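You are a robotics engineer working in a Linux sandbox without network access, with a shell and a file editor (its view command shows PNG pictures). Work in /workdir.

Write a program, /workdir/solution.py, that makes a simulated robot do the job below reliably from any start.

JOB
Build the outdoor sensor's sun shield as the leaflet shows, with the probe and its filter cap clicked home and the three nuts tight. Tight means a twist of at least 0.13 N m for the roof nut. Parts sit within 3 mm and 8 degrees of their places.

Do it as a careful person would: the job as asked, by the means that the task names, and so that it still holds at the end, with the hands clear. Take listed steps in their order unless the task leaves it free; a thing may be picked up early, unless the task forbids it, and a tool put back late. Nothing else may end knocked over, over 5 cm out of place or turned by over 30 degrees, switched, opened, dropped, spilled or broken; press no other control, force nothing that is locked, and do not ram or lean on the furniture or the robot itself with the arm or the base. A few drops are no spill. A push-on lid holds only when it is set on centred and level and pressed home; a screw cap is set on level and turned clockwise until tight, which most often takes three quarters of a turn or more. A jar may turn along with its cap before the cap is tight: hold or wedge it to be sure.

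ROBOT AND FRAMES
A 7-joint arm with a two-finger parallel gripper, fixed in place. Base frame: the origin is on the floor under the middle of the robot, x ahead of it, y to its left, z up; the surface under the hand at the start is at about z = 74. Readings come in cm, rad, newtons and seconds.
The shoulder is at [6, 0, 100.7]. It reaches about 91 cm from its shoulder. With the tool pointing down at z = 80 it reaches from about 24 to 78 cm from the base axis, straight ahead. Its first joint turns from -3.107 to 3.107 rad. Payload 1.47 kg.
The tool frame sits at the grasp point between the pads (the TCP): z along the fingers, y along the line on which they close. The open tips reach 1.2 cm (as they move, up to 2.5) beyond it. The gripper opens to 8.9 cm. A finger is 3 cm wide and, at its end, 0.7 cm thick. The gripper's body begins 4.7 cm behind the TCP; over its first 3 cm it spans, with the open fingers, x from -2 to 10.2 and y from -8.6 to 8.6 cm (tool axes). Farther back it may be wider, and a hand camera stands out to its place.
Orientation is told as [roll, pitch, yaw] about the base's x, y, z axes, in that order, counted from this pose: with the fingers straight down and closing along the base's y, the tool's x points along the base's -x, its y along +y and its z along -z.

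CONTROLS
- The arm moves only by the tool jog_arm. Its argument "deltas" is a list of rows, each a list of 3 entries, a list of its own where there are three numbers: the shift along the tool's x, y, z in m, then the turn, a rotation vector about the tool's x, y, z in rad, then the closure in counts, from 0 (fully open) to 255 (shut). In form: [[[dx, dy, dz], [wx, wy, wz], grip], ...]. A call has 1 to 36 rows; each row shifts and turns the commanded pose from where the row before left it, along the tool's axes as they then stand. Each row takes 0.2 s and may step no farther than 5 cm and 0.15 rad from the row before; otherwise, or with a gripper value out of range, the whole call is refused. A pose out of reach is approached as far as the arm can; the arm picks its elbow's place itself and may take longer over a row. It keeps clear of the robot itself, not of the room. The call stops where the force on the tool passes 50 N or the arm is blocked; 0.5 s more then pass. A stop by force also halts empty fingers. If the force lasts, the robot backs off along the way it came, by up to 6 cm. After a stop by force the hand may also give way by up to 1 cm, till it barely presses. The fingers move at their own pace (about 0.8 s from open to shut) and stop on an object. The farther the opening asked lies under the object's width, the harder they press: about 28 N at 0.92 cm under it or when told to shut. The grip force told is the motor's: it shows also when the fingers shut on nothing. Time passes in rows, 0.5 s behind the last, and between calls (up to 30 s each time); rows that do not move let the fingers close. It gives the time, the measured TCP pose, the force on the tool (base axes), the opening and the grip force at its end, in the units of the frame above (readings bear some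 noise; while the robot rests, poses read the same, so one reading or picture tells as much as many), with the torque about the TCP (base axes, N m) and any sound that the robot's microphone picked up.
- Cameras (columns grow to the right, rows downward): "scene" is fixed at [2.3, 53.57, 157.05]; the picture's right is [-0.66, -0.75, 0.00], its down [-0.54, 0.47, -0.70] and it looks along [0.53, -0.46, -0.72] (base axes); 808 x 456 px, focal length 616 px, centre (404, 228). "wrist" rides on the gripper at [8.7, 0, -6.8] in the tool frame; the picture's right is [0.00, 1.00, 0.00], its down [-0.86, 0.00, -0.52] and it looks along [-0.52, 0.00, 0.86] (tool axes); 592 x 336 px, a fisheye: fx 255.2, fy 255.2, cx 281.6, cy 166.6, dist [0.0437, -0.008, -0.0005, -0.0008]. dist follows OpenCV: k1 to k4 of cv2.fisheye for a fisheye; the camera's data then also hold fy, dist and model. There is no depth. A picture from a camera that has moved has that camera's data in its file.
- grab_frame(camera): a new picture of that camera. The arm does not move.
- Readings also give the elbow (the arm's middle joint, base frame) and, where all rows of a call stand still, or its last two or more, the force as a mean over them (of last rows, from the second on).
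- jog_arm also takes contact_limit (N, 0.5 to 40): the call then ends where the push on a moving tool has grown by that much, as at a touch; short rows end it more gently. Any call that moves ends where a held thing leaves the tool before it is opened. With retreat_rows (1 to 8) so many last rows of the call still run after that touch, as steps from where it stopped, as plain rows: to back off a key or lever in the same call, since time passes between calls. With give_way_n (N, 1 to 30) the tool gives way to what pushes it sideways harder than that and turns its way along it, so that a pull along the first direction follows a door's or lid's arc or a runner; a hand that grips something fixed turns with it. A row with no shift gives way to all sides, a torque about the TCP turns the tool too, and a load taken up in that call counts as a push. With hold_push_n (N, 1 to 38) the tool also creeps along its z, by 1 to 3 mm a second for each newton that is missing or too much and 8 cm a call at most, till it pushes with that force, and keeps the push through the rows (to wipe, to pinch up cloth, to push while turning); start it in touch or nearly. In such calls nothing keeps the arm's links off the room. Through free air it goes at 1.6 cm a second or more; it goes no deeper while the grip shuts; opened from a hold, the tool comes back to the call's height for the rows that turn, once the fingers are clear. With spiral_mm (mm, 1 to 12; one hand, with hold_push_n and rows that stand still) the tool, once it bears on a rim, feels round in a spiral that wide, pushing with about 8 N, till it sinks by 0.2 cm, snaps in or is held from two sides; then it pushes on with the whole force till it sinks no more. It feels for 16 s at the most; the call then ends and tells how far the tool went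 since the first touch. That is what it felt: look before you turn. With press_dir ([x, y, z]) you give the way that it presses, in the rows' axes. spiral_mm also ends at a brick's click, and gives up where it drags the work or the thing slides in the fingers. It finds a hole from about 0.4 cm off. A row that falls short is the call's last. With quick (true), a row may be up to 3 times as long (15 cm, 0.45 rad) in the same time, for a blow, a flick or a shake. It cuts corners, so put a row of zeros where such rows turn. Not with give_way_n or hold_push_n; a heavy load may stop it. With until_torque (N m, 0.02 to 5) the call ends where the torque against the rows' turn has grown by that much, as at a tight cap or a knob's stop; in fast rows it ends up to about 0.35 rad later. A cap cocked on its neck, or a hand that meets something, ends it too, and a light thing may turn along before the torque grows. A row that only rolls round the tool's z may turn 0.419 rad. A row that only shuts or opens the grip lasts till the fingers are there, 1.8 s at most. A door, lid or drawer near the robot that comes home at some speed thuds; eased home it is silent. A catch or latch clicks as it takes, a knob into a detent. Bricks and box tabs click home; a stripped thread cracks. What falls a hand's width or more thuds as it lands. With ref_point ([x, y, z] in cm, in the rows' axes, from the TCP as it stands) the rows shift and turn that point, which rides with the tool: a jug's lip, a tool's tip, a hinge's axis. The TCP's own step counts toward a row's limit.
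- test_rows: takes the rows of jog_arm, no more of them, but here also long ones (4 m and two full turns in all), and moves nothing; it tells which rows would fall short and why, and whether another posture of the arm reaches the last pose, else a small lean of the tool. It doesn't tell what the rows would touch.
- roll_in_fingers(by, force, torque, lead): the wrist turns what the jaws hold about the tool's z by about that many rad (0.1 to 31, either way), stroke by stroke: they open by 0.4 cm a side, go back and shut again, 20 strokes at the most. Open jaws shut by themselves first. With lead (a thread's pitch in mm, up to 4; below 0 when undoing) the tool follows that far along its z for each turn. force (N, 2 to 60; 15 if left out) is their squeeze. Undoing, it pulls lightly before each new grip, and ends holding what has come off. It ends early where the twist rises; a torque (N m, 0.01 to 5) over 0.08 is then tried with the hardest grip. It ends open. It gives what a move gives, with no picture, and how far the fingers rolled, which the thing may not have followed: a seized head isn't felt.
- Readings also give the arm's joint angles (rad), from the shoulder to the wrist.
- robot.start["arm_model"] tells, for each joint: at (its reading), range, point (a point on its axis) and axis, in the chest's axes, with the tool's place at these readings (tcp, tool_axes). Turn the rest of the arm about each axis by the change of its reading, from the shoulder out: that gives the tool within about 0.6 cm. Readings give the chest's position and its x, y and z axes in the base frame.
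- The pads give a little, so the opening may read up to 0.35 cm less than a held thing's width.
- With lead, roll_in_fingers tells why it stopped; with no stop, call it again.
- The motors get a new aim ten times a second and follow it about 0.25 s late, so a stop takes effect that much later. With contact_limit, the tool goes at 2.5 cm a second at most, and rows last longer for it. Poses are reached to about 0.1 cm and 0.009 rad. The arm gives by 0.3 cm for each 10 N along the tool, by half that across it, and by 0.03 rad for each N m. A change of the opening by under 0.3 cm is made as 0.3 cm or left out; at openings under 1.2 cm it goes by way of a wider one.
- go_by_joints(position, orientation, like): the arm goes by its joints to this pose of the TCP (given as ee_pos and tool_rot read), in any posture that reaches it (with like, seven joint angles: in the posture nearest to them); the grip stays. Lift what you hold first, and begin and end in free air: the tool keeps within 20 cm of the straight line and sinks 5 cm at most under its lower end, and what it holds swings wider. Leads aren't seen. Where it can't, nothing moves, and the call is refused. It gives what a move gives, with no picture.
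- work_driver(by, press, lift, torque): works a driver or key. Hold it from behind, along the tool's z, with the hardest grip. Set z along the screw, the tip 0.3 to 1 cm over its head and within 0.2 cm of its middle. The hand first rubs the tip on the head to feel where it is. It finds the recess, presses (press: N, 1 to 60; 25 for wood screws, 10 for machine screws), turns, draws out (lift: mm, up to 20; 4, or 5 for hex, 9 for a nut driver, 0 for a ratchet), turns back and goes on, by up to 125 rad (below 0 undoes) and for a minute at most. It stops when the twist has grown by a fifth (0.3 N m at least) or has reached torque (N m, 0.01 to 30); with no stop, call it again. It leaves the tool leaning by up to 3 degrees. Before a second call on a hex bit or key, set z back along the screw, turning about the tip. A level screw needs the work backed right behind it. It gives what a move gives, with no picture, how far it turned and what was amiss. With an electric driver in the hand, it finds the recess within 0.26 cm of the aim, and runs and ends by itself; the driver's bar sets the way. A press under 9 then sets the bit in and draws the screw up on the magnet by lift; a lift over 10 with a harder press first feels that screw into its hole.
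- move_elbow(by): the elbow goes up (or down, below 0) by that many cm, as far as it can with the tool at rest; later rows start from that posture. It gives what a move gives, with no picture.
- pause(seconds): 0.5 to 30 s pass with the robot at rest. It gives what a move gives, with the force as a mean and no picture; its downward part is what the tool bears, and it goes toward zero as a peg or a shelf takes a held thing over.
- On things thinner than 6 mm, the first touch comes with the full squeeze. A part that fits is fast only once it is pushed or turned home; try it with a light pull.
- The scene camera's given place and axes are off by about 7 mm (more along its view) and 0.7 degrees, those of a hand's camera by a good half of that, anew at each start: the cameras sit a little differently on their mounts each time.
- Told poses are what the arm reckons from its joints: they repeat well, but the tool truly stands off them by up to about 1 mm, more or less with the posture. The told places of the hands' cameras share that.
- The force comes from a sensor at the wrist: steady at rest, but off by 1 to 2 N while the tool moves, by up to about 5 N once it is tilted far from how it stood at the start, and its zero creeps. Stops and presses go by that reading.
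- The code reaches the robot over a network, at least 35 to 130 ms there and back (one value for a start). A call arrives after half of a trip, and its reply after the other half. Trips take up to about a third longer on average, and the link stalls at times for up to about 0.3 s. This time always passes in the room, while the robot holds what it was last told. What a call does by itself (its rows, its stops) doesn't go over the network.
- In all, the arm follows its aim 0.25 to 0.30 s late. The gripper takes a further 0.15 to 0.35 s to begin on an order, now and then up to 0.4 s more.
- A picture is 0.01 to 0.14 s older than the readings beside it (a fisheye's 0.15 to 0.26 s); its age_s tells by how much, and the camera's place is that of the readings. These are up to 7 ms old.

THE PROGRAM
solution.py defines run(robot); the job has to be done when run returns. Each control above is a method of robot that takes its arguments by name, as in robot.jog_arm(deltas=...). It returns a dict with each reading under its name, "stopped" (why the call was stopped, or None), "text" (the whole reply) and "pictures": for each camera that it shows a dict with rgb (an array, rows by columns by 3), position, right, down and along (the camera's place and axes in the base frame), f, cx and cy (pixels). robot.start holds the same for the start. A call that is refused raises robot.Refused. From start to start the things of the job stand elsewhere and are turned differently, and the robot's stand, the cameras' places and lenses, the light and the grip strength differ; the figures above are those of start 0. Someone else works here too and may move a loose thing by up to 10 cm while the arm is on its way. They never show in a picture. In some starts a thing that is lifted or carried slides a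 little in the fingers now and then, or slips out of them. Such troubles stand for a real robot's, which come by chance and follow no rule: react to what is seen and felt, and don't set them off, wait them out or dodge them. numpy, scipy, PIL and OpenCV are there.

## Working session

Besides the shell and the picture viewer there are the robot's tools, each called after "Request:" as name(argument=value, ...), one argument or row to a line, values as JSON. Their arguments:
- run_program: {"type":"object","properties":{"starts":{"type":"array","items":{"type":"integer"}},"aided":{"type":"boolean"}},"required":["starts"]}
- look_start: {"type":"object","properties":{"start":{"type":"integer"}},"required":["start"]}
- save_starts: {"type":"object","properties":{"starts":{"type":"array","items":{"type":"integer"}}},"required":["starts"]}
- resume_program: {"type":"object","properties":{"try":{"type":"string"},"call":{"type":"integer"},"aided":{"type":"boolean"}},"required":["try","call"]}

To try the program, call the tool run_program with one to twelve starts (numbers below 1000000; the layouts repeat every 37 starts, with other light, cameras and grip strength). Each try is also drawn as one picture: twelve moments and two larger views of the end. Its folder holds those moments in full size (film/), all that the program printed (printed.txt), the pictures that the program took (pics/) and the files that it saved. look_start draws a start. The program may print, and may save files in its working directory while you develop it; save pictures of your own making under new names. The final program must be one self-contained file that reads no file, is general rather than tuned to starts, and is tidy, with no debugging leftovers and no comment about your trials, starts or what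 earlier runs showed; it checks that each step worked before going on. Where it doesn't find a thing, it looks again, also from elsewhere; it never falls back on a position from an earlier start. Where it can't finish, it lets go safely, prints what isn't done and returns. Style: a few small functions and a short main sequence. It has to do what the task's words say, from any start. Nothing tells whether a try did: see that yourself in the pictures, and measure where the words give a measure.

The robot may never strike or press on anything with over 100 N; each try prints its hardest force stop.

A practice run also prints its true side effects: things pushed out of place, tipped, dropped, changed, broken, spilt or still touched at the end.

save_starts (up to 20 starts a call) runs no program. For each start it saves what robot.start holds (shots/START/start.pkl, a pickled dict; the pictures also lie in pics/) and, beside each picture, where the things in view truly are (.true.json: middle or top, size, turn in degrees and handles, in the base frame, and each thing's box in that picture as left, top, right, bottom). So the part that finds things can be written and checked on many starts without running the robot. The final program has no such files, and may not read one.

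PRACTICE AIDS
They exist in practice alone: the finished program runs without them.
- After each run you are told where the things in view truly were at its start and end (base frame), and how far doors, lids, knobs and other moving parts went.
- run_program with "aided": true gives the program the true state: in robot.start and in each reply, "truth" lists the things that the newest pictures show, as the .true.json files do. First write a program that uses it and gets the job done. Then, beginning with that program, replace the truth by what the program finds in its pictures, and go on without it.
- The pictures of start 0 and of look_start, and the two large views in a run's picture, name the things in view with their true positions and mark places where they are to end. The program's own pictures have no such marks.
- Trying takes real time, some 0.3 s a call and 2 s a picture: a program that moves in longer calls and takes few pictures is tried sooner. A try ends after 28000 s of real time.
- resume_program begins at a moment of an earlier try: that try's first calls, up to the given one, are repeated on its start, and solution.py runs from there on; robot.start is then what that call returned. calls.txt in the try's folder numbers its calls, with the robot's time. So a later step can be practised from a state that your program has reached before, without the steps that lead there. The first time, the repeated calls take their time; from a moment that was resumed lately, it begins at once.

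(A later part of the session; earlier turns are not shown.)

```bash
cd /workdir && cat src/d_arm.py src/e_bench.py
```

```text
# ---------------------------------------------------------------- the arm

def hand(heading, lean=0.0):
    """The tool's attitude: fingers down, camera toward heading; lean lifts the camera's side."""
    return spin(heading) @ pose(turn=(0, -lean, 0)) @ np.diag([1.0, -1, -1, 1])


def heading_of(tool):
    return bearing(tool[:3, 1]) + np.pi / 2


class Arm:
    """The robot's controls in terms of poses.

    aim is the commanded pose and pose the measured one; held is the part in the fingers, with
    its pose in the tool frame; load is the force and the torque on the tool.
    """

    def __init__(self, robot):
        self.robot, self.mount, self.closure, self.held, self.clicks = robot, np.zeros(6), 0, None, 0
        model, chest = robot.start['arm_model'], robot.start['chest position']
        self.zero, self.limits = np.array(model['at']), np.array(model['range'])
        self.points, self.axes = np.add(model['point'], chest), unit(np.array(model['axis']))
        self.end = pose(np.add(model['tcp'], chest))
        self.end[:3, :3] = Rotation.from_matrix(np.transpose(model['tool_axes'])).as_matrix()
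        self.read(robot.start)

    def read(self, reply, aim=None):
        """Takes in a reply and tells whether the call ran to its end."""
        self.reply, self.joints, self.opening = reply, np.array(reply['joint angles']), reply['width']
        self.load = np.r_[reply['ft_force'], reply['moment']]
        self.clicks += 'snap' in str(reply.get('heard'))
        self.pose = pose(reply['ee_pos'], Rotation.from_euler('xyz', reply['tool_rot']).as_rotvec()) @ hand(np.pi)
        whole = not reply['stopped'] and not any(name.startswith('out of reach') for name in reply)
        self.aim = aim if whole and aim is not None else self.pose
        if self.held and self.opening < 0.4:
            self.held = None
            raise Retry('it slipped out of the fingers')
        return whole

    def chain(self, joints):
        """The tool's pose and each joint's point and axis at these joint angles."""
        frame, points, axes = np.eye(4), [], []
        for point, axis, angle in zip(self.points, self.axes, joints - self.zero):
            points.append(carry(frame, point)), axes.append(frame[:3, :3] @ axis)
            step = pose(point, axis * angle)
            step[:3, 3] -= step[:3, :3] @ point
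            frame = frame @ step
        return frame @ self.end, np.array(points), np.array(axes)

    def descend(self, goal, joints, limits, ease):
        """Joint angles for the goal, sought from these on within the limits, or None; ease pulls them toward zero."""
        for count in range(45):
            tool, points, axes = self.chain(joints)
            error = np.r_[(goal - tool)[:3, 3] / 30, turn_of(goal @ inv(tool))]
            slopes = np.vstack([np.cross(axes, tool[:3, 3] - points).T / 30, axes.T])
            undo = slopes.T @ inv(slopes @ slopes.T + 1e-3 * np.eye(6))
            step = undo @ error - (np.eye(7) - undo @ slopes) @ (joints * ease) * (count < 30)
            joints = np.clip(joints + step / max(1, np.abs(step).max() / 0.5), *limits.T)
            if np.abs(step).max() < 1e-3 and norm(error) < 2e-3:
                break
        return joints if norm(error) < 3e-3 else None

    def solve(self, goal, seed=None):
        """Joint angles for the goal, or None: near the seed, else with the elbow up and the wrist not turned over."""
        if norm(goal[:3, 3] - 24.7 * goal[:3, 2] - self.points[1]) > 73:
            return None
        if seed is not None:
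            return self.descend(goal, seed, self.limits + (0.05, -0.05), 0)
        swing, found = bearing(goal[:3, 3] - 20 * goal[:3, 2] - self.points[0]), []
        limits, twist = self.limits + (0.15, -0.15), np.array([0, 0, 0.3, 0, 0.1, 0, 0])
        limits[3, 0], limits[4], limits[6] = 0.4, (-1.7, 1.7), (-9, 9)
        for wrist in ((0, 0.8), (0, -0.6), (1.5, 0.8), (-1.5, 0.8)):
            joints = self.descend(goal, np.array([swing, 0.2, 0, 1.9, *wrist, 0]), limits, twist)
            if joints is not None and abs(wrap(joints[6])) < self.limits[6, 1] - 0.27:
                found.append(np.r_[joints[:6], wrap(joints[6])])
                if np.abs(found[-1]) @ twist < 0.2:
                    break
        return min(found, key=lambda joints: np.abs(joints) @ twist, default=None)

    def follow(self, path, **stops):
        """Moves the tool through these poses, one a row, and tells whether it got to the last."""
        steps = [inv(start) @ end for start, end in zip([self.aim, *path], path)]
        rows = [[(step[:3, 3] / 100).tolist(), turn_of(step).tolist(), self.closure] for step in steps]
        return all(self.read(self.robot.jog_arm(deltas=rows[k:k + 36], **stops), path[:k + 36][-1])
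                   for k in range(0, len(rows), 36))

    def sweep(self, start, end, count):
        """The tool's poses while the joints turn evenly from start to end."""
        return [self.chain(joints)[0] for joints in np.linspace(start, end, count)]

    def swing(self, goal, joints):
        """Goes to the goal by turning all joints evenly: a wide arc in halves and, where that is refused, by rows."""
        start, halfway, end = self.sweep(self.joints, joints, 3)
        if norm((halfway - (start + end) / 2)[:3, 3]) > 15:
            return self.swing(halfway, (self.joints + joints) / 2) and self.swing(goal, joints)
        angles = Rotation.from_rotvec(turn_of(goal @ hand(np.pi).T)).as_euler('xyz')
        try:
            return self.read(self.robot.go_by_joints(position=goal[:3, 3].tolist(), orientation=angles.tolist(),
                                                     like=joints.tolist()), goal)
        except self.robot.Refused:
            steps = [inv(start) @ end for start, end in itertools.pairwise(self.sweep(self.joints, joints, 21))]
            count = int(20 * max(max(norm(step[:3, 3]) / 3, norm(turn_of(step)) / 0.11) for step in steps)) + 2
            return self.follow(self.sweep(self.joints, joints, count)[1:] + [goal])

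    def slide(self, goal, step=2.0, **stops):
        """Moves the tool along a straight line, step cm a row, and tells whether it got there."""
        shift, turn = (goal - self.aim)[:3, 3], turn_of(inv(self.aim) @ goal)
        shares = np.linspace(0, 1, int(max(norm(shift) / step, norm(turn) / 0.14)) + 2)[1:]
        return self.follow([pose(shift * share) @ self.aim @ pose(turn=turn * share) for share in shares], **stops)

    def rise(self, by, step=2.0, **stops):
        return self.slide(raised(self.aim, by), step, **stops)

    def is_over(self, tool):
        return norm(turn_of(inv(self.pose) @ tool)) < 0.15 and apart(self.pose[:3, 3], tool[:3, 3]) < 0.7

    def creep(self, goal):
        """Comes down on the goal in short moves, each making good what the one before fell short; ends at a touch."""
        rest = self.load[:3]
        for left in (0.5, 0.2, 0, 0, 0):
            if left or apart(goal[:3, 3], self.pose[:3, 3]) > 0.025 or abs(goal[2, 3] - self.pose[2, 3]) > 0.1:
                free = self.slide(raised(goal, left) @ inv(self.pose) @ self.aim, 0.3, contact_limit=5)
                if not free or norm(self.load[:3] - rest) > 3.5:
                    break
        return norm((goal - self.pose)[:3, 3]) < 0.25

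    def press(self, force, depth):
        """Presses straight down, harder and harder, until it clicks or has the force or the depth; then eases off."""
        rest, clicks, start, slack = self.load[2], self.clicks, self.pose, self.aim
        while self.clicks == clicks and self.load[2] - rest < force and start[2, 3] - self.pose[2, 3] < depth:
            plumb = raised(start, self.pose[2, 3] - start[2, 3] - 0.22)
            if not self.slide(plumb @ inv(self.pose) @ self.aim, 0.1):
                break
        self.slide(raised(slack, self.pose[2, 3] - start[2, 3]), 0.3)
        for _ in range(3):
            if abs(self.load[2] - rest) > 2.5:
                self.rise((self.load[2] - rest) / 28, 0.3)

    def let_down(self, floor, step):
        """Lowers the tool to this height, yielding to what pushes it aside or twists it; tells whether it got there."""
        rest, touched = self.load, False
        for _ in range(14):
            push, left = self.load - rest, self.pose[2, 3] - floor
            if left < 0.15 or push[2] > 8:
                break
            if touched or norm(push[:3]) > 2:
                aside = 0.05 * unit(push[:2]) * (norm(push[:2]) > 0.7)
                twist = 0.008 * np.sign(push[5]) * (abs(push[5]) > 0.04)
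                self.slide(pose((*aside, -0.18)) @ about(self.aim[:3, 3], (0, 0, twist)) @ self.aim, 0.1)
                touched = False
            else:
                touched = not self.rise(-left, step, contact_limit=5)
        return self.pose[2, 3] - floor < 0.25

    def grip(self, opening):
        self.closure, self.held = int(np.clip(round(255 * (1 - opening / 8.89)), 0, 255)), None
        self.rise(0)

    def look(self):
        picture = self.robot.grab_frame(camera='wrist')['pictures']['wrist']
        return View(picture, self.mount, self.pose, self.opening)


# ---------------------------------------------------------------- the bench and the ways over it

class Bench:
    """What is known of the table: the board, the loose parts, the pegs and the holder that are fixed to it,
    the foot with what is built on it, and the poses at which a grasp failed."""

    def __init__(self, frame, half):
        self.frame, self.half = frame, half
        self.loose, self.fixed, self.built, self.failed = [], [], [], []

    @property
    def things(self):
        return self.loose + self.fixed + self.built

    def surface(self, points):
        return np.where(np.all(np.abs(carry(inv(self.frame), points)[..., :2]) < self.half, -1), BOARD, TABLE)

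    def beyond(self, points):
        """How far the points lie outside the work area: the board and the table beside and before it."""
        x, y, _ = np.moveaxis(carry(inv(self.frame), points), -1, 0)
        return np.max([x - self.half[0] + 0.5, np.abs(y) - self.half[1] - 4, -x - self.half[0] - 20], 0)

    def headroom(self, points):
        """The least height of the points over the ground, which is taken to rise behind and beside the board."""
        x, y, _ = carry(inv(self.frame), points).T
        bank = np.maximum(1.8 * (x - self.half[0] - 2), np.minimum(2 * (np.abs(y) - self.half[1] - 4), 13))
        return np.min(points[:, 2] - np.maximum(self.surface(points), TABLE + bank))

    def rim_near(self, point):
        near = np.clip(carry(inv(self.frame), point)[:2] + np.arange(-6, 6, 0.3)[:, None], -self.half, self.half)
        sides = [np.where(np.arange(2) == k, side * self.half, near) for k in range(2) for side in (-1, 1)]
        return carry(self.frame, np.pad(np.vstack(sides), ((0, 0), (0, 1)), constant_values=-0.1))

    def gaps(self, tool, opening, held=None, skip=None):
        """The hand's room, with a held part, to the ground, the board's rim and things; none under the roof."""
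        boxes = hand_boxes(opening)
        corners = carry(tool, [corner for box in boxes for corner in itertools.product(*box.T)])
        corners[32:, 2] -= 0.7
        rooms = [self.headroom(np.vstack([corners, carry(tool, held.skin())]) if held else corners)]
        skins = [thing.skin() for thing in self.things if thing is not skip and apart(thing.middle, tool[:3, 3]) < 28]
        skins += [carry(roof.pose, circle(roof.radius, -drop, 48))
                  for roof in self.built if roof.kind == 'roof' for drop in range(1, 12, 2)]
        for points in (self.rim_near(tool[:3, 3]), np.vstack(skins + [np.zeros((1, 3))])):
            local = carry(inv(tool), points)[:, None]
            rooms.append(norm(np.maximum(np.maximum(boxes[:, 0] - local, local - boxes[:, 1]), 0), axis=-1).min())
            if held:
                solid = Piece([(held.radius, 0), (held.radius, held.height)])
                rooms[-1] = min(rooms[-1], solid.gap(carry(inv(tool @ held.pose), points)).min())
        return rooms

    def crowding(self, tool, opening, skip=None):
        """A cost that grows as the hand comes near things; infinite where it would touch."""
        ground, rim, things = self.gaps(tool, opening, skip=skip)
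        return 0.15 / rim + 0.6 / things if ground > 0.08 and rim > 0.15 and things > 0.2 else np.inf

    def wrist_is_clear(self, points):
        """Whether the wrist, given the joints' points, keeps off the table and the things on it."""
        links = np.linspace(points[3], points[4], 6)[3:]
        skins = np.vstack([thing.skin() for thing in self.things] + [np.zeros((1, 3))])
        return links[:, 2].min() > BOARD + 5.5 and norm(skins[:, None] - links, axis=-1).min() > 6

    def hides(self, point, eye):
        """Whether the foot, with what is built on it, stands between the point and the eye."""
        sight = np.linspace(point, eye, 30)[2:]
        return any(np.any((apart(sight, foot.middle) < 6.5) & (sight[:, 2] < BOARD + ROD_TOP))
                   for foot in self.built[:1] if apart(point, foot.middle) > 6)

    def free_spots(self, near, radius):
        """Places on the board, within easy reach, that have room for a part of this radius; the best first."""
        spots = carry(self.frame, level_grid(0, 40, 2)).reshape(-1, 3)
        spots = spots[np.all(np.abs(carry(inv(self.frame), spots)[:, :2]) < self.half - max(radius, 4.5) - 1, -1)]
        room = np.min([apart(spots, thing.middle) - thing.radius - 3 * (thing.kind == 'foot')
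                       for thing in self.things], 0) - radius
        cost = apart(spots, near) / 12 - np.minimum(room, 3 if radius > 3 else 7) + np.maximum(apart(spots, 0) - 66, 0)
        cost[room < 0.8] = np.inf
        while cost.min() < np.inf:
            yield spots[cost.argmin()]
            cost[apart(spots, spots[cost.argmin()]) < 6] = np.inf

    def take_stock(self, views, centre, span):
        """Replaces what was known around the centre by what the views show there."""
        seen = [thing for thing in self.loose if apart(thing.middle, centre) < span - 1
                and any(view.sees(thing.middle[None], self.built)[0] for view in views)]
        kept = [thing for thing in self.loose if thing not in seen]
        found = find_discs(views, centre, span, self)
        found += find_small(views, centre, span, self, kept + self.fixed + found)
        self.loose = found + [thing for thing in kept
                              if all(apart(thing.middle, new.middle) > max(thing.radius, new.radius) for new in found)]


class Pilot:
    """Brings the hand over the bench without touching anything."""

    def __init__(self, arm, bench):
        self.arm, self.bench = arm, bench

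    def reachable(self, options, lift=4):
        """Yields, cheapest first, those (cost, tool pose, ...) options that the arm can take up and leave upward."""
        for option in sorted((option for option in options if option[0] < np.inf), key=lambda option: option[0]):
            joints = self.arm.solve(option[1])
            if (joints is not None and self.bench.wrist_is_clear(self.arm.chain(joints)[1])
                    and self.arm.solve(raised(option[1], lift), joints) is not None):
                yield option

    def room(self, tool):
        return min(self.bench.gaps(tool, self.arm.opening, self.arm.held))

    def swing_is_clear(self, start, end, margin):
        chains = map(self.arm.chain, np.linspace(start, end, 3 + int(np.abs(end - start).max() / 0.06)))
        return all(self.room(tool) > margin and self.bench.wrist_is_clear(points) for tool, points, _ in chains)

    def lifted(self, tool, height):
        """The pose this high over the tool's. From close beside the stack the way slants out, from behind it round."""
        built, place, share = self.bench.built, tool[:3, 3], min(height / 10, 1)
        if len(built) > 3 and 6 < apart(place, built[0].middle) < 11 and place[2] < BOARD + 10:
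            outward = bearing(place - built[0].middle)
            side = wrap(outward - bearing(built[0].middle))
            turn = about(built[0].middle, (0, 0, 0.85 * share * np.sign(side) * (abs(side) < 1)))
            tool = turn @ pose(3 * share * toward(outward)) @ tool
        return raised(tool, height)

    def places_over(self, tool, joints, margin):
        """(height, joint angles) of the poses over the tool's that have this much room."""
        for height in (0, 3, 6, 10, 15, 21, 27):
            joints = self.arm.solve(self.lifted(tool, height), joints)
            if joints is None:
                break
            if self.room(self.lifted(tool, height)) > margin:
                yield height, joints

    def way_to(self, tool, above):
        """A clear way to so far above this pose: how far to rise, the joints to swing to, how far to come down.

        Where the wrist passes through its straight position the hand may stray, so it gets more room if it can.
        """
        arm, joints = self.arm, self.arm.solve(tool)
        for margin, stray in () if joints is None else ((4 if arm.held else 2, 7), (1.5, 2)):
            ways = itertools.product(self.places_over(arm.aim, arm.joints, margin),
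                                     self.places_over(raised(tool, above), joints, margin))
            for (lift, start), (drop, end) in sorted(ways, key=lambda way: np.hypot(way[0][0], way[1][0])):
                if self.swing_is_clear(start, end, margin + stray * (start[5] * end[5] < 0.03)):
                    return lift, end, drop
        return None

    def travel(self, tool, above=0.0, detour=True):
        """Goes to so far above this pose, if need be by way of a place high up; tells whether it got there."""
        arm, goal, way = self.arm, raised(tool, above), self.way_to(tool, above)
        if way is None:
            heading = bearing(arm.pose[:3, 3]); note('detour', detour)
            high = pose(min(apart(arm.pose[:3, 3], 0), 55) * toward(heading) + (0, 0, BOARD + 30)) @ hand(heading)
            return detour and self.travel(high, 0, False) and self.travel(tool, above, False)
        lift, joints, drop = way
        return ((not lift or arm.slide(self.lifted(arm.aim, lift))) and arm.swing(self.lifted(goal, drop), joints)
                and (not drop or arm.slide(goal, contact_limit=8)))

    def view_of(self, point, distance, heading, unlike=None):
        """Looks at the point from about this heading; from another side than the unlike view, if given."""
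        options = []
        for turn, lean, far in itertools.product(np.arange(-150, 181, 30) * DEG, (0, 20, 40, 55), (1, 1.3, 1.7)):
            attitude = hand(heading + turn, lean * DEG)
            eye = point - carry(attitude, (-0.36, 0, 0.933)) * distance * far
            tool = pose(eye) @ attitude @ pose((-8.7, 0, 6.8))
            alike = 0 if unlike is None else max(0, 0.6 - norm(unit(eye - point) - unit(unlike.eye - point)))
            options.append((abs(turn) / 3 + lean / 40 + 2 * far + 2 * self.bench.hides(point, eye) + 5 * alike, tool))
        for tool in itertools.islice((tool for _, tool in self.reachable(options, 8) if self.room(tool) > 2.2), 4):
            if self.travel(tool):
                break
        return self.arm.look()
```

```bash
cd /workdir && cat src/f_grasp.py
```

```text
# ---------------------------------------------------------------- ways to hold a part

Grasp = collections.namedtuple('Grasp', 'cost tool opening width detours')
HEADINGS = np.arange(0, 360, 15) * DEG
LAYING = ((0, 0), (0, 1.1), (0, -1.1), (15, -0.6), (22, -0.45), (30, -0.3), (45, 0), (58, 0.2))


def pinch(point, heading, lean, along, down, width):
    """The tool pose whose lowest pad corner lies along toward the heading and down below the point."""
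    corner = np.array([-1.5 * np.sign(lean), 0, tip_reach(width)])
    return pose(point + along * toward(heading) - (0, 0, down)) @ hand(heading, lean * DEG) @ pose(-corner)


def disc_holds(disc):
    """Louvres by the collar, with the fingers clear of the holes, and the roof by its knob."""
    piece = disc.pieces[0]
    point, width = np.array([0, 0, piece.heights[-2] + 0.13]), 2 * piece.radii[-1]
    for heading in THIRDS + 60 * DEG:
        yield disc.pose @ pinch(point, heading, 0, 0 if disc.kind == 'roof' else -0.8, 0, width), width, 0
    outward = bearing(disc.middle) - bearing(disc.pose[:3, 0])
    for turn, lean in itertools.product((0, -20, 20, -45, 45), (15, 25, 35, 45, 55)):
        along = np.tan(lean * DEG) * 0.3 - 0.3 / np.tan(lean * DEG)
        tool = pinch(point, outward + turn * DEG, lean, max(along, -0.6), 0, width)
        yield disc.pose @ tool, width, 1 + lean / 100 + abs(turn) / 300


def lying_holds(part):
    """Leaning toward the part's top, so that a quarter turn sets it upright; else from above, to lay it anew."""
    width, down, top = 2 * part.radius, part.radius - 0.15, bearing(part.axis)
    point = carry(part.pose, (0, 0, {'nut': 1.65, 'probe': 3.9}.get(part.kind, part.height / 2)))
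    for heading in (top, top + np.pi)[:1 + part.either_way]:
        if part.kind == 'nut':
            yield pinch(point, heading, -30, 1.12, down, width), width, 1
        else:
            yield pinch(point, heading, -30, 0.58 * down, down, width), width, 0
    for heading, (lean, along) in itertools.product((top, top + np.pi), LAYING):
        detours = 2 + lean / 200 + abs(along) / 20
        yield pinch(point, heading, lean, along, down, width), width, detours
        yield pinch(part.middle, heading + np.pi / 2, lean, along, down, part.height), part.height, detours + 0.2


def standing_holds(part):
    """From above, except what goes between the rods or has to be turned over: that from the side."""
    width, top, upright = 2 * part.radius, part.middle + (0, 0, part.height / 2), part.axis[2] > 0
    for heading in HEADINGS:
        if part.kind == 'probe':
            yield pinch(top, heading, 62, -0.55, 4.1, width), width, 0
            continue
        if part.kind == 'sleeve' or part.kind == 'nut' and upright:
            depths = (1.1, 0.6) if part.kind == 'sleeve' else (0.75,)
            for lean, aside, down in itertools.product((0, -12, -24), (0, 0.8, -0.8), depths):
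                tool = pose(top - (0, 0, down)) @ hand(heading, lean * DEG) @ pose((aside, 0, -tip_reach(width)))
                yield tool, width, abs(lean) / 200 + abs(aside) / 15 + 0.2 * (depths[0] - down)
            continue
        yield pinch(top, heading, 0, 0, 0.75, width), width, 3
        if not upright:
            yield pinch(top, heading, 65, -0.1, part.height - 0.15, width), width, 2
        elif part.kind == 'cap':
            yield pinch(top, heading, 62, -0.55, part.height - 0.15, width), width, 0


def corner_holds(part, foot):
    """By the pads' inner corners, with the hand leaning away from the foot, to bring a part out from beside it."""
    rims = np.vstack(list(slices(part)))
    for turn, lean, along in itertools.product(range(-45, 46, 15), (-9, -13, -18, -24), (1.5, 1.9, 2.2, 2.5, 2.8)):
        heading = bearing(part.middle - foot.middle) + turn * DEG
        width = np.ptp(rims @ toward(heading + np.pi / 2))
        tool = pinch(part.middle, heading, lean, along, part.middle[2] - rims[:, 2].min() - 0.12, width)
        x, y, z = carry(inv(tool), rims).T
        depths = np.minimum(x + 1.5, tip_reach(width) - z)
        bite = min(depths[side * y > np.max(side * y) - 0.04].max() for side in (-1, 1))
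        if bite > -0.15:
            yield tool, width, 4 + 0.5 * np.exp(-bite / 0.25)


def grasps(bench, part, direct=False):
    """The ways to take the part. detours counts how often it has to be put down before it can be fitted."""
    holds = (disc_holds if part.kind in DISCS else lying_holds if part.lying else standing_holds)(part)
    if part.kind not in DISCS and 6 < apart(part.middle, bench.built[0].middle) < 10:
        holds = [*holds, *corner_holds(part, bench.built[0])]
    holds = [hold for hold in holds if not direct or hold[2] < 1]
    for (tool, width, detours), spare in itertools.product(holds, (1.6, 0.7)):
        awkward = abs(wrap(heading_of(tool) - bearing(part.middle))) / 10 + 0.3 / spare
        failures = sum(norm((tool - failed)[:3] * (3, 3, 3, 1)) < 3 for failed in bench.failed)
        cost = 3 * detours + 2 * failures + awkward + bench.crowding(tool, width + spare, part)
        yield Grasp(cost, tool, width + spare, width, int(detours))


def upright_lean(held):
    """The lean of the hand at which the held part stands upright."""
    return np.arctan2(held.axis[0], -held.axis[2])


def as_gripped(part, tool):
    """The part in the tool frame, once the pads have centred and squared it."""
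    held = Thing(part.kind, inv(tool) @ part.pose)
    if part.either_way:
        held.point_along((0, 0, -1))
    if part.kind not in DISCS and abs(held.axis[1]) < 0.7:
        held.pose = pose(held.middle) @ inv(hand(0, upright_lean(held))) @ pose(-held.pieces[0].middle)
    held.pose[1, 3] -= held.middle[1]
    return held


def settings(held, spot):
    """(cost, tool pose, the part at rest) for the ways to put the held part down on the spot."""
    across, upright = abs(held.axis[1]) > 0.7, upright_lean(held)
    turns = (0,) if held.kind in DISCS else (90, -90) if held.kind == 'probe' else (0, 90, -90)
    for heading, lean in itertools.product(HEADINGS[::2], [0] if across else wrap(upright + np.array(turns) * DEG)):
        if -37 * DEG < lean < 67 * DEG:
            tool = hand(heading, lean)
            part = Thing(held.kind, tool @ held.pose)
            tool = pose(spot - (*part.middle[:2], part.skin()[:, 2].min() if part.lying else part.pose[2, 3])) @ tool
            pads = carry(tool, [(side, 0, tip_reach(2 * held.radius)) for side in (-1.5, 1.5)])
            fall = max(spot[2] + 0.1 - pads[:, 2].min(), 0)
            if fall < (1.3 if part.lying else 0.15):
                yield fall + abs(lean) / 10, raised(tool, fall), Thing(held.kind, tool @ held.pose)
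```

```bash
cd /workdir && cat src/g_job.py
```

```text
# ---------------------------------------------------------------- the job

SURVEY = ((0, 40, 0), (16, 38, 0), (8, 32, 110), (-8, 32, -110), (-16, 38, 0))
MOUNT_PLAY = np.array([0.4, 0.4, 0.6, 0.008, 0.008, 0.008])
RELEASE, TORQUE = 0.55, 0.17
SEARCHES = ((0.14, 0), (0.24, 45), (0.33, 0))
ENTERED = {'probe': 0.27, 'cap': 0.55}


class Job:
    def __init__(self, robot):
        self.arm, pictures = Arm(robot), robot.start['pictures']
        views = [View(pictures['scene']), View(pictures['wrist'], self.arm.mount, self.arm.pose, self.arm.opening)]
        board = find_board(views, self.arm.pose[:3, 3])
        if board is None:
            board = find_board([View(robot.grab_frame(camera='scene')['pictures']['scene'])], self.arm.pose[:3, 3])
        if board is None:
            raise GiveUp('the board is not to be seen')
        self.bench = Bench(*board)
        self.pilot, self.origin, self.rounds = Pilot(self.arm, self.bench), None, 0

    @property
    def foot(self):
        return self.bench.built[0]

    def survey(self):
        """Pictures of the whole board, each time from other places."""
        frame, shift = self.bench.frame, (0, -8, 5)[self.rounds % 3]
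        self.rounds += 1
        return [self.pilot.view_of(carry(frame, (shift, y, 0)), far, bearing(frame[:3, 0]) + (turn + 4 * shift) * DEG)
                for y, far, turn in SURVEY]

    def look_at_foot(self, unlike=None):
        point = carry(self.foot.pose, (0, 0, 10))
        return self.pilot.view_of(point, 20, bearing(point), unlike)

    def take_stock(self):
        """Looks over the whole board again, and at the foot from near by."""
        bench, close = self.bench, None
        for _ in range(3):
            views = self.survey()
            find_foot(views, bench.built, 14)
            close = self.look_at_foot(close)
            if find_foot([close], bench.built, 3):
                note('stock', self.foot.middle, bearing(self.foot.pose[:3, 0]) / DEG)
                return bench.take_stock(views, bench.frame[:3, 3], 55)
        raise GiveUp('the foot is not to be seen')

    def get_to_know(self):
        """Finds the foot and the parts, and corrects the camera's mount on them: first on the discs' rims alone."""
        arm, bench, built = self.arm, self.bench, [Thing('foot', self.bench.frame.copy())]
        for _ in range(3):
            views = self.survey()
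            rims = [rim_of(disc) for disc in find_discs(views, bench.frame[:3, 3], 50, bench)]
            fit(views, [([rim], play(1, 0, 0, 0)) for rim in rims], (), (12, 10, 8, 6, 4, 3), MOUNT_PLAY * 1.5)
            if find_foot(views, built, 30):
                break
        else:
            raise GiveUp('the foot is not to be seen')
        bench.built = built
        level = [disc for disc in find_discs(views, bench.frame[:3, 3], 50, bench) + built if disc.axis[2] > 0.995]
        fit(views, [([disc], play(0.5, 0, 0, 3)) for disc in level], built, (4, 3, 2, 1.5, 1.5), MOUNT_PLAY)
        note('mount', arm.mount * [1, 1, 1, 100, 100, 100])
        above = pose((*self.foot.middle[:2], BOARD + ROD_TOP + 4.5))
        around = [arm.look() for turn in (-110, 0, 110)
                  if self.pilot.travel(above @ hand(bearing(self.foot.middle) + turn * DEG))]
        if len(around) > 1 and self.see_foot(around[1]):
            fit(around, [([self.foot], play(0.3, 0.02, 0.1, 2))], (), (3, 2, 1.5, 1.5), MOUNT_PLAY / 4)
        bench.frame, bench.half = find_board(views, bench.frame[:3, 3]) or (bench.frame, bench.half)
        bench.take_stock(views, bench.frame[:3, 3], 55)
        bench.fixed = find_pegs(views, bench)

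    def next_of(self, kind, near, handicap=0):
        """The nearest loose part of this kind; lying, lying low and each failed grasp count as so much farther."""
        def distance(thing):
            failures = sum(apart(failed[:3, 3], thing.middle) < 3.5 for failed in self.bench.failed)
            return apart(thing.middle, near) + handicap * (thing.lying + failures - thing.middle[2] / 3)

        return min((thing for thing in self.bench.loose if thing.kind == kind), key=distance, default=None)

    def find(self, kind):
        """A loose part of this kind, as close pictures show it."""
        bench, pilot = self.bench, self.pilot
        for _ in range(5):
            part = self.next_of(kind, self.arm.pose[:3, 3], 100)
            if part:
                views = [pilot.view_of(part.middle, 22 if kind in DISCS else 19, bearing(part.middle))]
                if kind not in DISCS:
                    views.append(pilot.view_of(part.middle, 19, heading_of(self.arm.pose), views[0]))
                bench.take_stock(views, part.middle, 11)
                seen = self.next_of(kind, part.middle)
                if seen and apart(seen.middle, part.middle) < 3:
                    self.refit(views, seen)
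                    if kind == 'cap' and not part.either_way and abs(seen.axis @ part.axis) > 0.7:
                        seen.point_along(part.axis)
                    return seen, views
                if seen and apart(seen.middle, part.middle) < 11:
                    continue
            self.take_stock()
        raise GiveUp(f'no {kind} is to be seen')

    def refit(self, views, part):
        """Fits a loose part to the pictures and tells whether the last of them shows it there."""
        spread = play(0.3, 0.05, 2, 5) if part.kind in DISCS else play(0.2, 0.02, 0.1, 5 * part.lying)
        others = [thing for thing in self.bench.things if apart(thing.middle, part.middle) < 14]
        fit(views, [([part], spread)], others, (4, 3, 2, 1.5))
        note('refit', part.kind, part.middle, agreement(views[-1:], part, others), filling(views[-1], part))
        return agreement(views[-1:], part, others) > 0.3 or part.kind not in DISCS and filling(views[-1], part) > 0.25

    def hover(self, kind):
        """Brings the open fingers over a part of this kind; gives the part and the way to take it."""
        arm, (part, views) = self.arm, self.find(kind)
        for _ in range(7):
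            if kind == 'cap':
                find_mouth(views[-1], part)
            options = [way._replace(cost=way.cost - 0.5 * arm.is_over(way.tool)) for way in grasps(self.bench, part)]
            grasp = next(self.pilot.reachable(options), None)
            if grasp is None:
                self.bench.failed += [part.pose] * 2
                raise Retry('the fingers cannot get at it')
            note('grasp', grasp.cost, grasp.detours, part.either_way, heading_of(grasp.tool) / DEG)
            if abs(arm.opening - grasp.opening) > 0.3:
                arm.grip(grasp.opening)
            if arm.is_over(grasp.tool):
                return part, grasp
            if not self.pilot.travel(grasp.tool, 3.5):
                self.bench.failed.append(grasp.tool)
                continue
            views = [arm.look()]
            if not self.refit(views, part):
                raise Retry('it is not where it was')
        raise Retry('the hand does not get over it')

    def pick(self, kind):
        """Takes a part of this kind; tells whether it is held in the way in which it can be fitted."""
        arm, bench, (part, grasp) = self.arm, self.bench, self.hover(kind)
        down = arm.slide(raised(grasp.tool, 0.9), 0.5, contact_limit=5) and arm.creep(grasp.tool)
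        if down:
            arm.grip(0)
        if not down or abs(arm.opening - grasp.width) > 0.3 + 0.2 * grasp.detours:
            bench.failed.append(grasp.tool)
            arm.grip(grasp.opening)
            arm.rise(4)
            raise Retry('the fingers did not close on it' if down else 'the fingers met something')
        bench.loose.remove(part)
        if kind in ('probe', 'sleeve') and not part.lying:
            bench.fixed.append(Thing('holder' if kind == 'probe' else 'peg', part.pose))
        arm.held, self.origin = as_gripped(part, arm.pose), part.middle
        arm.rise(1.5, 0.5)
        arm.rise(2.5)
        self.see_held(arm.look())
        return not grasp.detours and arm.held.axis[2] < 0

    def see_held(self, view):
        """Measures how the part sits in the fingers, and gives it as it now is in the base frame."""
        arm, kind = self.arm, self.arm.held.kind
        steady, slid = (Thing(kind, arm.pose @ arm.held.pose) for _ in range(2))
        if kind in DISCS:
            snug, loose = play(0.2, 0.1, 1, 3), play(0.3, 0.4, 5, 5)
        else:
            from_above = unit(view.eye - slid.middle)[2] > 0.9
            snug, loose = play(0.1, 0.02, 0.1, 0), play(0.4, 0.02, 0.1, 0) if from_above else play(0.04, 0.4, 0.1, 0)
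        axes = np.kron(np.eye(2), steady.pose[:3, :3]) * snug
        fit([view], [([steady], axes @ axes.T)], (), (4, 3, 2, 1.5, 1.5))
        fit([view], [([slid], loose)], (), (12, 9, 6, 4, 2, 1.5, 1.5))
        part = slid if agreement([view], slid, []) > agreement([view], steady, []) + 0.15 else steady
        note('held', part is slid, *[w for p in (steady, slid) for w in (agreement([view], p, []), (inv(arm.pose @ arm.held.pose) @ p.pose)[:3, 3], np.arccos(min(1, p.axis @ (arm.pose @ arm.held.pose)[:3, 2])) / DEG)])
        if kind == 'cap':
            find_mouth(view, part)
        arm.held.pose = inv(arm.pose) @ part.pose
        return part

    def places_for(self, held, opening):
        """(tool pose, the part at rest) for the best few ways to put the held part down and take it again."""
        bench, reachable = self.bench, self.pilot.reachable
        spots = itertools.islice(bench.free_spots(self.origin, held.radius), 6)
        options = [(cost + rank / 8 + bench.crowding(tool, opening), tool, part)
                   for rank, spot in enumerate(spots) for cost, tool, part in settings(held, spot)]
        for direct, count in ((True, 4), (False, 14)):
            ways = ((cost + then.cost, tool, part) for cost, tool, part in reachable(options, 6)
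                    for then in itertools.islice(reachable(grasps(bench, part, direct)), 1))
            for _, tool, part in sorted(itertools.islice(ways, count), key=lambda way: way[0])[:3]:
                yield tool, part

    def put_down(self):
        """Sets the held part on a free spot, so that it is easier to take next."""
        arm, opening = self.arm, self.arm.opening + 1.2
        for tool, part in self.places_for(arm.held, opening):
            if self.pilot.travel(tool, 2):
                note('put', part.middle, part.axis, heading_of(tool) / DEG, np.arcsin(tool[2, 0]) / DEG)
                if arm.slide(raised(tool, 0.4), 0.5, contact_limit=4):
                    arm.rise(-0.45, 0.12, contact_limit=3)
                arm.grip(opening)
                arm.rise(3)
                return self.bench.loose.append(part)
        raise GiveUp(f'there is no place to put the {arm.held.kind} down')

    def see_foot(self, view, blockers=()):
        """Measures where the foot stands, and tells whether the picture shows it there."""
        built, before = self.bench.built, self.foot.pose
        level = pose((*before[:2, 3], BOARD), (0, 0, bearing(before[:3, 0]))) @ inv(before)
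        share, motion = fit_stack([view], built, level, blockers)
        note('foot', share, (motion @ before)[:3, 3], (motion @ before - before)[:3, 3], turn_of(motion) / DEG)
        if share > 0.33:
            move(built, motion)
        return share > 0.33

    def over(self, seat, height):
        """The tool pose at which the held part is this high over its seat."""
        return raised(self.foot.pose @ seat, height) @ inv(self.arm.held.pose)

    def sight(self):
        """Measures the held part and the foot in one picture."""
        view = self.arm.look()
        if not self.see_foot(view, [self.see_held(view)]):
            raise Retry('the foot is not where it was')

    def approach(self, seat, entry):
        """Brings the held part over its seat, from the best side; gives the seat turned to suit."""
        arm, bench, kind = self.arm, self.bench, self.arm.held.kind
        lowest, clear, options = 0 if kind in ENTERED else entry - 0.8, ROD_TOP + 1.2 - seat[2, 3], []
        probe = bench.built[-1] if kind == 'cap' else None
        for turn in HEADINGS if kind in ('sleeve', 'nut') else THIRDS:
            tool = self.over(seat @ spin(turn), lowest)
            hidden = bench.hides(carry(tool, arm.held.middle), carry(tool, (8.7, 0, -6.8)))
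            awkward = abs(wrap(heading_of(tool) - bearing(self.foot.middle))) / 5
            options.append((bench.crowding(tool, arm.opening, probe) + awkward + hidden, tool, seat @ spin(turn)))
        for cost, tool, seat in itertools.islice(self.pilot.reachable(options, clear - lowest + 5), 3):
            if kind in DISCS:
                tool = min((tool @ pose((-3, side, 0)) for side in (-9, 9)), key=lambda aside: apart(aside[:3, 3], 0))
            if self.pilot.travel(tool, clear - lowest):
                break
        else:
            raise Retry('it cannot be brought to its place')
        note('place', cost, heading_of(arm.pose) / DEG)
        self.sight()
        arm.slide(self.over(seat, clear - 0.2), 1.5)
        if kind in ENTERED:
            if min(bench.gaps(self.over(seat, 0), arm.opening, skip=probe)) < 0.05 or arm.held.axis[2] > 0:
                raise Retry('it sits askew in the fingers')
            if not arm.slide(self.over(seat, entry + 1.2), contact_limit=5):
                raise Retry('the fingers met the rods')
            self.sight()
        return seat

    def thread_on(self, seat, entry):
        """Brings the held part to its seat and into it, trying ever wider around where it bears on a rim."""
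        arm = self.arm
        for spread, turn in SEARCHES:
            seat = self.approach(seat, entry)
            around = spread * toward(heading_of(arm.pose) + (turn + np.array([0, 180, 90, 270])) * DEG)
            for spot in (np.zeros(3), *around):
                arm.creep(pose(spot) @ self.over(seat, entry + 0.3))
                entered = self.enters(seat, entry)
                note('feel', entered, (arm.pose - self.over(seat, entry))[:3, 3])
                if entered:
                    return
                arm.rise(self.over(seat, entry + 0.8)[2, 3] - arm.pose[2, 3], 0.3, contact_limit=6)
        raise Retry('it does not go on')

    def enters(self, seat, entry):
        """Lowers the held part into its seat, or along the rods as far as the hand has room; tells whether it went."""
        arm, kind, rim = self.arm, self.arm.held.kind, self.over(seat, entry)[2, 3]
        if kind == 'nut':
            arm.rise(-1.0, 0.12, contact_limit=3)
            return self.has_caught()
        if kind in ENTERED:
            if not arm.rise(-1.0, 0.12, contact_limit=7):
                arm.press(10, 0.5)
            return rim - arm.pose[2, 3] > ENTERED[kind]
        tools = (self.over(seat, height) for height in np.arange(0.1, entry - 0.8, 0.1))
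        floor = next((tool[2, 3] for tool in tools
                      if min(self.bench.gaps(raised(tool, -0.25), arm.opening + RELEASE)) > 0.02), rim - 0.8)
        if arm.let_down(rim - 0.7, 0.12):
            arm.let_down(floor, 0.4)
        return rim - arm.pose[2, 3] > min(2.0, rim - floor - 0.3)

    def has_caught(self):
        """Gives the nut the start of a turn and pulls lightly, twice; tells whether the thread holds it."""
        arm = self.arm
        axis = pose((arm.pose @ arm.held.pose)[:3, 3])
        arm.slide(axis @ spin(-0.5) @ inv(axis) @ arm.aim)
        return not any(arm.rise(0.6, 0.06, contact_limit=3) for _ in range(2))

    def push_in(self, seat, entry, force):
        """Pushes the held probe or cap into its seat and tells whether it clicked."""
        arm, clicks = self.arm, self.arm.clicks
        self.thread_on(seat, entry)
        if arm.clicks == clicks:
            arm.press(force, max(arm.pose[2, 3] - self.over(seat, -0.25)[2, 3], 0.3))
        note('pressed', arm.clicks - clicks, (arm.pose - self.over(seat, 0))[:3, 3])
        return arm.clicks > clicks

    def plug_in(self, seat, entry):
        """Clicks the probe home. As it cannot stand by itself, it is held until it clicks or withstands a pull."""
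        arm = self.arm
        for _ in range(3):
            clicked = self.push_in(seat, entry, 34)
            if clicked or not arm.rise(1.5, 0.2, contact_limit=6):
                arm.grip(arm.opening + RELEASE)
                return clicked
        raise Retry('it does not click home')

    def cap_on(self, seat, entry):
        """Clicks the cap home: in the fingers or, if that is not enough, with the shut fingers on its top."""
        arm, clicks, opening = self.arm, self.arm.clicks, self.arm.opening + RELEASE
        self.push_in(seat, entry, 20)
        top = carry(self.foot.pose @ seat, (0, 0, arm.held.height))
        arm.grip(opening)
        for _ in range(2):
            if arm.clicks == clicks:
                tool = pinch(top, heading_of(arm.pose), 60, -0.25, -0.9, 0)
                arm.rise(tool[2, 3] + 0.7 - arm.pose[2, 3], 0.5)
                arm.creep(tool)
                arm.grip(0)
                arm.press(45, 1.3)
                note('ledge', arm.clicks - clicks, (arm.pose - tool)[:3, 3], arm.opening)
                arm.grip(opening)
        return arm.clicks > clicks

    def set_on(self, seat, entry):
        """Lets a part go on the rods, where it only rests; it may also have slipped down on them by itself."""
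        arm = self.arm
        try:
            self.thread_on(seat, entry)
        except Retry:
            if arm.held or apart(arm.pose[:3, 3], self.foot.middle) > 6:
                raise
        arm.grip(arm.opening + RELEASE)
        return False

    def screw_on(self, seat, entry):
        """Starts the nut on its rod, runs it down and tells whether the twist rose to the torque."""
        arm = self.arm
        self.thread_on(seat, entry)
        top = carry(arm.pose @ arm.held.pose, (0, 0, arm.held.height))
        arm.grip(arm.opening + RELEASE)
        arm.slide(pinch(top, heading_of(arm.pose), 0, 0, 0.75, 2.0), 0.1)
        for _ in range(6):
            arm.read(arm.robot.roll_in_fingers(by=14, force=15, torque=TORQUE, lead=0.8))
            if 'torque asked for' in str(arm.reply['stopped']):
                return True
        return False

    def is_seated(self):
        """Backs off and tells whether a picture, if need be a second one, shows the last part in its place."""
        *below, part = built = self.bench.built
        self.arm.rise(6, 1.0, contact_limit=8)
        view = None
        for _ in range(2):
            view = self.look_at_foot(view) if view else self.arm.look()
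            if self.see_foot(view) or find_foot([view], built, 3):
                seen = Thing(part.kind, part.pose)
                fit([view], [([seen], play(0.03, 0.5, 1, 1))], below)
                note('placed', seen.kind, agreement([view], seen, below), (inv(part.pose) @ seen.pose)[:3, 3])
                if agreement([view], seen, below) > 0.3 and norm(seen.middle - part.middle) < 0.4:
                    return True
        return False

    def fit_part(self, kind, seat, entry):
        """Fits the held part. It counts as fitted if it was felt to go home or is seen in its place."""
        way = {'probe': self.plug_in, 'cap': self.cap_on, 'nut': self.screw_on}.get(kind, self.set_on)
        home = way(seat, entry)
        self.bench.built.append(Thing(kind, self.foot.pose @ seat))
        if not self.is_seated() and not home:
            self.bench.built.pop()
            raise Retry('it is not in its place')
        if kind in ('cap', 'nut') and not home:
            raise GiveUp(f'the {kind} does not go home')

    def build(self, kind, seat, entry):
        unsure = False
        for _ in range(9):
            try:
                if self.arm.held:
                    self.put_down()
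                if unsure:
                    self.take_stock()
                unsure = False
                if self.pick(kind):
                    return self.fit_part(kind, seat, entry)
            except Retry as trouble:
                print(f'{kind}: {trouble}; looking again')
                unsure = True
        raise GiveUp(f'the {kind} could not be fitted')

    def withdraw(self):
        """Puts down what is still in the fingers and takes the hand clear of everything."""
        with contextlib.suppress(Retry, GiveUp, self.arm.robot.Refused):
            if self.arm.held:
                self.put_down()
            self.arm.rise(max(BOARD + ROD_TOP + 10 - self.arm.pose[2, 3], 0), contact_limit=8)


def leaflet():
    """The leaflet's steps: each part, its seat on the foot, and how far over the seat it starts to enter."""
    def on_rods(kind, height):
        return [(kind, pose((x, y, height)), ROD_TOP - height) for x, y, _ in ROD_CIRCLE * toward(THIRDS)]

    steps = [('probe', pose((0, 0, 2.0)), 1.0), ('cap', pose((0, 0, 7.0)), 1.2)]
    for kind, height in zip(['ring'] * 6 + ['shut louvre'], 1.8 + 1.6 * np.arange(7)):
        steps.append((kind, pose((0, 0, height)), ROD_TOP - height))
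    return steps + on_rods('sleeve', 13.0) + [('roof', pose((0, 0, 14.0)), 1.0)] + on_rods('nut', 15.2)


def run(robot):
    steps, job = leaflet(), None
    try:
        job = Job(robot)
        job.get_to_know()
        while steps:
            job.build(*steps[0])
            steps.pop(0)
        print('The sun shield is built.')
    except (GiveUp, robot.Refused) as trouble:
        print(f'Stopped, as {trouble}. Not fitted:', ', '.join(kind for kind, _, _ in steps))
    if job:
        job.withdraw()


def note(*words):
    pass
```

```bash
cd /workdir && cat dev/t48.py && cat dev/faults.py && cat dev/mk.py && ls data | head -50
```

```text
"""survey views of a batch (first survey and up to 2 later ones): small parts vs truth"""
from h import *
np.set_printoptions(precision=1)
tag=sys.argv[1]
for run in sorted(os.path.basename(p) for p in glob.glob('runs/%s_start*'%tag))[int(sys.argv[2])::2]:
    f='data/surv_%s.pkl'%run
    if not os.path.exists(f):
        R=load(run); m=state(run,0)[0].arm.mount; step=0; G=[]; cur=[]; last=None
        for l in open('runs/%s/log.txt'%run):
            if l.startswith('== step'): step=int(l.split()[2])
            if ' pic view_of<survey' in l:
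                n=int(l.split()[0][1:]); o=R[n][2]; p=[o for _,_,o in R[:n+1] if not isinstance(o,str) and 'ee_pos' in o][-1]
                v=View(o['pictures']['wrist'],m,pose(p['ee_pos'],Rotation.from_euler('xyz',p['tool_rot']).as_rotvec())@hand(np.pi),p['width']); v.rgb=np.uint8(v.rgb); cur.append((v,o.get('truth',[])))
                if len(cur)==5: G.append((n,step,cur)); cur=[]
        G=G[:1]+G[1:][:1]+G[2:][-1:]; pickle.dump(G,open(f,'wb')); del R
    for n,step,cur in pickle.load(open(f,'rb')):
        V=[v for v,_ in cur]; truth=[]
        for v,tr in cur:
            v.rgb=np.float32(v.rgb); truth+=[t for t in tr if not any(u['name']==t['name'] and norm(np.subtract(u['centre'],t['centre']))<.3 for u in truth)]
        b=state(run,step)[0].bench; t0=time.process_time(); find_foot(V,b.built,14); b.loose=[]; b.take_stock(V,b.frame[:3,3],55)
        small=[t for t in b.loose if t.kind not in DISCS]
        miss=[(u['name'][-5:],u['centre']) for u in truth if u['name'] in NAMES and apart(u['centre'],b.built[0].middle)>5 and not any(t.kind==NAMES[u['name']] and apart(t.middle,u['centre'])<1.5 for t in b.loose)]
        print(run[9:],n,'s%d'%step,'%.0fs'%(time.process_time()-t0),versus(small,truth),'MISS %s'%miss if miss else '',flush=True)

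class Done(Exception): pass
def stop(job,robot,rng): raise Done
def truths(job,robot,kinds,near=None,r=99):
    robot.log('   T',[(t['name'][-6:],t['centre'],t['yaw'],t['tilt']) for t in robot.truth or [] if any(k in t['name'] for k in kinds) and (near is None or apart(t['centre'],near)<r)])
def lay_beside(job,robot,rng):
    """lays the sleeves and nuts against the foot"""
    arm,bench,foot=job.arm,job.bench,job.foot; orig=job.next_of; angles=list(rng.permutation(6)*60*DEG+rng.uniform(0,1))
    for kind in ['sleeve','nut']*3:
        keep=[t for t in bench.loose if t.kind==kind and (apart(t.middle,foot.middle)<9.5 or t.lying)]
        def nxt(kind,near,handicap=0): return min((t for t in bench.loose if t.kind==kind and (not handicap or apart(t.middle,foot.middle)>9.5 and not t.lying)),key=lambda t:apart(t.middle,near),default=None)
        if not nxt(kind,foot.middle,1): continue
        job.next_of=nxt
        try:
            job.pick(kind); a=angles.pop(); opts=[]; want=rng.choice([0,45,-45,90,-90,135,-135,180]); up=upright_lean(arm.held)
            for rel,h in itertools.product(range(-135,181,45),np.arange(.1,2.2,.3)):
                tool=hand(a+np.pi+rel*DEG,60*DEG); p=Thing(kind,tool@arm.held.pose); s=p.skin()
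                d=5.95-((s-p.middle)@toward(a)).min(); tool=pose((*(foot.middle+d*toward(a)-p.middle)[:2],BOARD+h-s[:,2].min()))@tool
                opts.append((bench.crowding(tool,arm.opening+.6)*.1+h/2+abs(wrap((rel-want)*DEG)),tool))
            for _,tool in itertools.islice(job.pilot.reachable(opts),5):
                if job.pilot.travel(tool,2):
                    arm.slide(tool,.5,contact_limit=4); p=Thing(kind,arm.pose@arm.held.pose); arm.grip(arm.opening+.6); arm.rise(4)
                    bench.loose.append(resting(kind,(*p.middle[:2],BOARD),np.pi/2,a)); break
            else: job.put_down()
        except Retry as e: robot.log('   X',e); job.take_stock()
        finally: del job.next_of
    job.take_stock(); truths(job,robot,['nut','sleeve']); robot.log('   X laid',[(t.kind,round(float(apart(t.middle,foot.middle)),1),bool(t.lying)) for t in bench.loose if t.kind in('nut','sleeve')])
def tow_virtual(job,robot,rng):
    arm,bench,foot=job.arm,job.bench,job.foot; steps=leaflet()
    for kind,n in (('sleeve',9),('nut',13)):
        bench.built[1:]=[Thing(k,foot.pose@s) for k,s,_ in steps[:n]]
        def nxt(kind,near,handicap=0): return min((t for t in bench.loose if t.kind==kind and (not handicap or apart(t.middle,foot.middle)<9.5)),key=lambda t:apart(t.middle,near),default=None)
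        job.next_of=nxt; job.take_stock=lambda: bench.take_stock(job.survey(),bench.frame[:3,3],55)
        for _ in range(6):
            if not nxt(kind,foot.middle,1): break
            try:
                robot.log('   X tow',kind); direct=job.pick(kind); robot.log('   X picked',direct,arm.opening); truths(job,robot,[kind],arm.pose[:3,3],6); job.put_down(); job.pilot.view_of(bench.loose[-1].middle,19,0); truths(job,robot,[kind],bench.loose[-1].middle,5)
            except (Retry,GiveUp) as e:
                robot.log('   X',e)
                if arm.held: job.put_down()
def drop_disc(job,robot,rng,where):
    arm,bench,foot=job.arm,job.bench,job.foot; u=rng.uniform
    others=[t for t in bench.loose if t.kind in DISCS and apart(t.middle,0)<72]
    spot={'nuts':carry(foot.pose,(u(-7,1),u(-14,-11),0)),'sleeves':carry(foot.pose,(u(-6,5),u(11,14),0)),'edge':carry(foot.pose,(u(-14,-8),rng.choice([-1,1])*u(10,30),0)),
          'table':carry(foot.pose,(u(-22,-16),u(-25,25),0)),'disc':others[rng.integers(len(others))].middle+u(2,9)*toward(u(0,6.3)) if others else foot.middle-(20,0,0),'foot':foot.middle+u(9.5,11)*toward(rng.choice([0,np.pi])+u(-.3,.3)+bearing(foot.middle))}[where]
    for h in (u(5,9),18):
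        tool=pose((*spot[:2],BOARD+h+2))@hand(bearing(spot))
        if job.pilot.room(tool)>1.5 and job.pilot.travel(tool): break
    robot.log('   X drop',arm.held.kind,where,arm.pose[:3,3]); arm.grip(arm.opening+1.5); arm.rise(3); return spot
def disc_data(job,robot,rng):
    arm,bench=job.arm,job.bench; spots=[]
    for kind,where in zip(rng.permutation(['ring','ring','ring','roof','shut louvre']),rng.permutation(['nuts','sleeves','disc','edge',rng.choice(['table','foot','disc'])])):
        def nxt(kind,near,handicap=0): return min((t for t in bench.loose if t.kind==kind and (not handicap or all(apart(t.middle,s)>11 for s in spots))),key=lambda t:apart(t.middle,near),default=None)
        job.next_of=nxt
        if not nxt(kind,job.foot.middle,1): continue
        try: job.pick(str(kind)); spots.append(drop_disc(job,robot,rng,where))
        except (Retry,GiveUp) as e: robot.log('   X',e)
    del job.next_of; robot.log('   X survey'); job.survey(); job.look_at_foot()
    for s in spots:
        robot.log('   X close',s); s=np.r_[s[:2],BOARD+2]; job.pilot.view_of(s,22,bearing(s))
        c=min((t['centre'] for t in robot.truth if 'louvre' in t['name'] or t['name']=='shield roof'),key=lambda c:apart(c,s))
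        if job.pilot.travel(pose(np.add(c,(0,0,6.5)))@hand(bearing(s)+rng.uniform(-1,1))): arm.look()
    job.arm.robot=None; pickle.dump((job,0,robot.n,0),open('end.pkl','wb')); job.arm.robot=robot
"""mk.py final|logged : writes solution.py (self-contained either way)"""
import sys,re,glob,shutil
src=''.join(open(f).read() for f in sorted(glob.glob('/workdir/src/[a-z]_*.py')))
n=1+max(int(p.split('/')[-1][:3]) for p in glob.glob('/workdir/runs/[0-9]*')); open('/workdir/old/sol%03d.py'%n,'w').write(src); open('/workdir/dev/sol.py','w').write(src)
if sys.argv[1]=='final':
    out=src[:src.index('\n\ndef note(')]; out=re.sub(r'; note\(.*','',out); out=re.sub(r'(?m)^ *note\(.*\n','',out); assert 'note(' not in out
else:
    main=open('/workdir/dev/main.py').read()
    main=main.replace("sys.path.insert(0,'/workdir/dev')\nimport sol\n","import types\nsol=sys.modules['sol']=types.ModuleType('sol'); exec(compile(SRC,'sol.py','exec'),sol.__dict__)\n").replace('from rec import Rec\n',open('/workdir/dev/rec.py').read()+'\n')
    main=main.replace("json.load(open('/workdir/dev/cfg.json'))",sys.argv[2])
    import pickle
    ids={tuple(pickle.load(open(f,'rb'))['ee_pos']):int(f.split('/')[-2]) for f in glob.glob('/workdir/shots/*/start.pkl')}
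    out='SRC=%r\nIDS=%r\n'%(src,ids)+main+open('/workdir/dev/faults.py').read()
compile(out,'solution.py','exec'); open('/workdir/solution.py','w').write(out); print('run',n,len(out.split('\n')),'lines, longest',max(map(len,out.split('\n'))))
017_start0.pkl
017_start1.pkl
017_start15.pkl
017_start16.pkl
017_start17.pkl
017_start18.pkl
017_start27.pkl
017_start29.pkl
017_start33.pkl
017_start7.pkl
017_start8.pkl
017_start9.pkl
020_start0_43.pkl
020_start0_first.pkl
020_start0_mount.pkl
020_start13_first.pkl
020_start13_mount.pkl
020_start15_41.pkl
020_start15_first.pkl
020_start15_mount.pkl
020_start16_42.pkl
020_start16_95.pkl
020_start16_first.pkl
020_start16_mount.pkl
020_start17_48.pkl
020_start17_first.pkl
020_start17_mount.pkl
020_start18_41.pkl
020_start18_first.pkl
020_start18_mount.pkl
020_start27_48.pkl
020_start27_first.pkl
020_start27_mount.pkl
020_start28_43.pkl
020_start28_first.pkl
020_start28_mount.pkl
020_start29_136.pkl
020_start29_55.pkl
020_start29_first.pkl
020_start29_mount.pkl
020_start33_76.pkl
020_start33_first.pkl
020_start33_mount.pkl
020_start7_47.pkl
020_start7_first.pkl
020_start7_mount.pkl
020_start8_164.pkl
020_start8_165.pkl
020_start8_43.pkl
020_start8_first.pkl
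```

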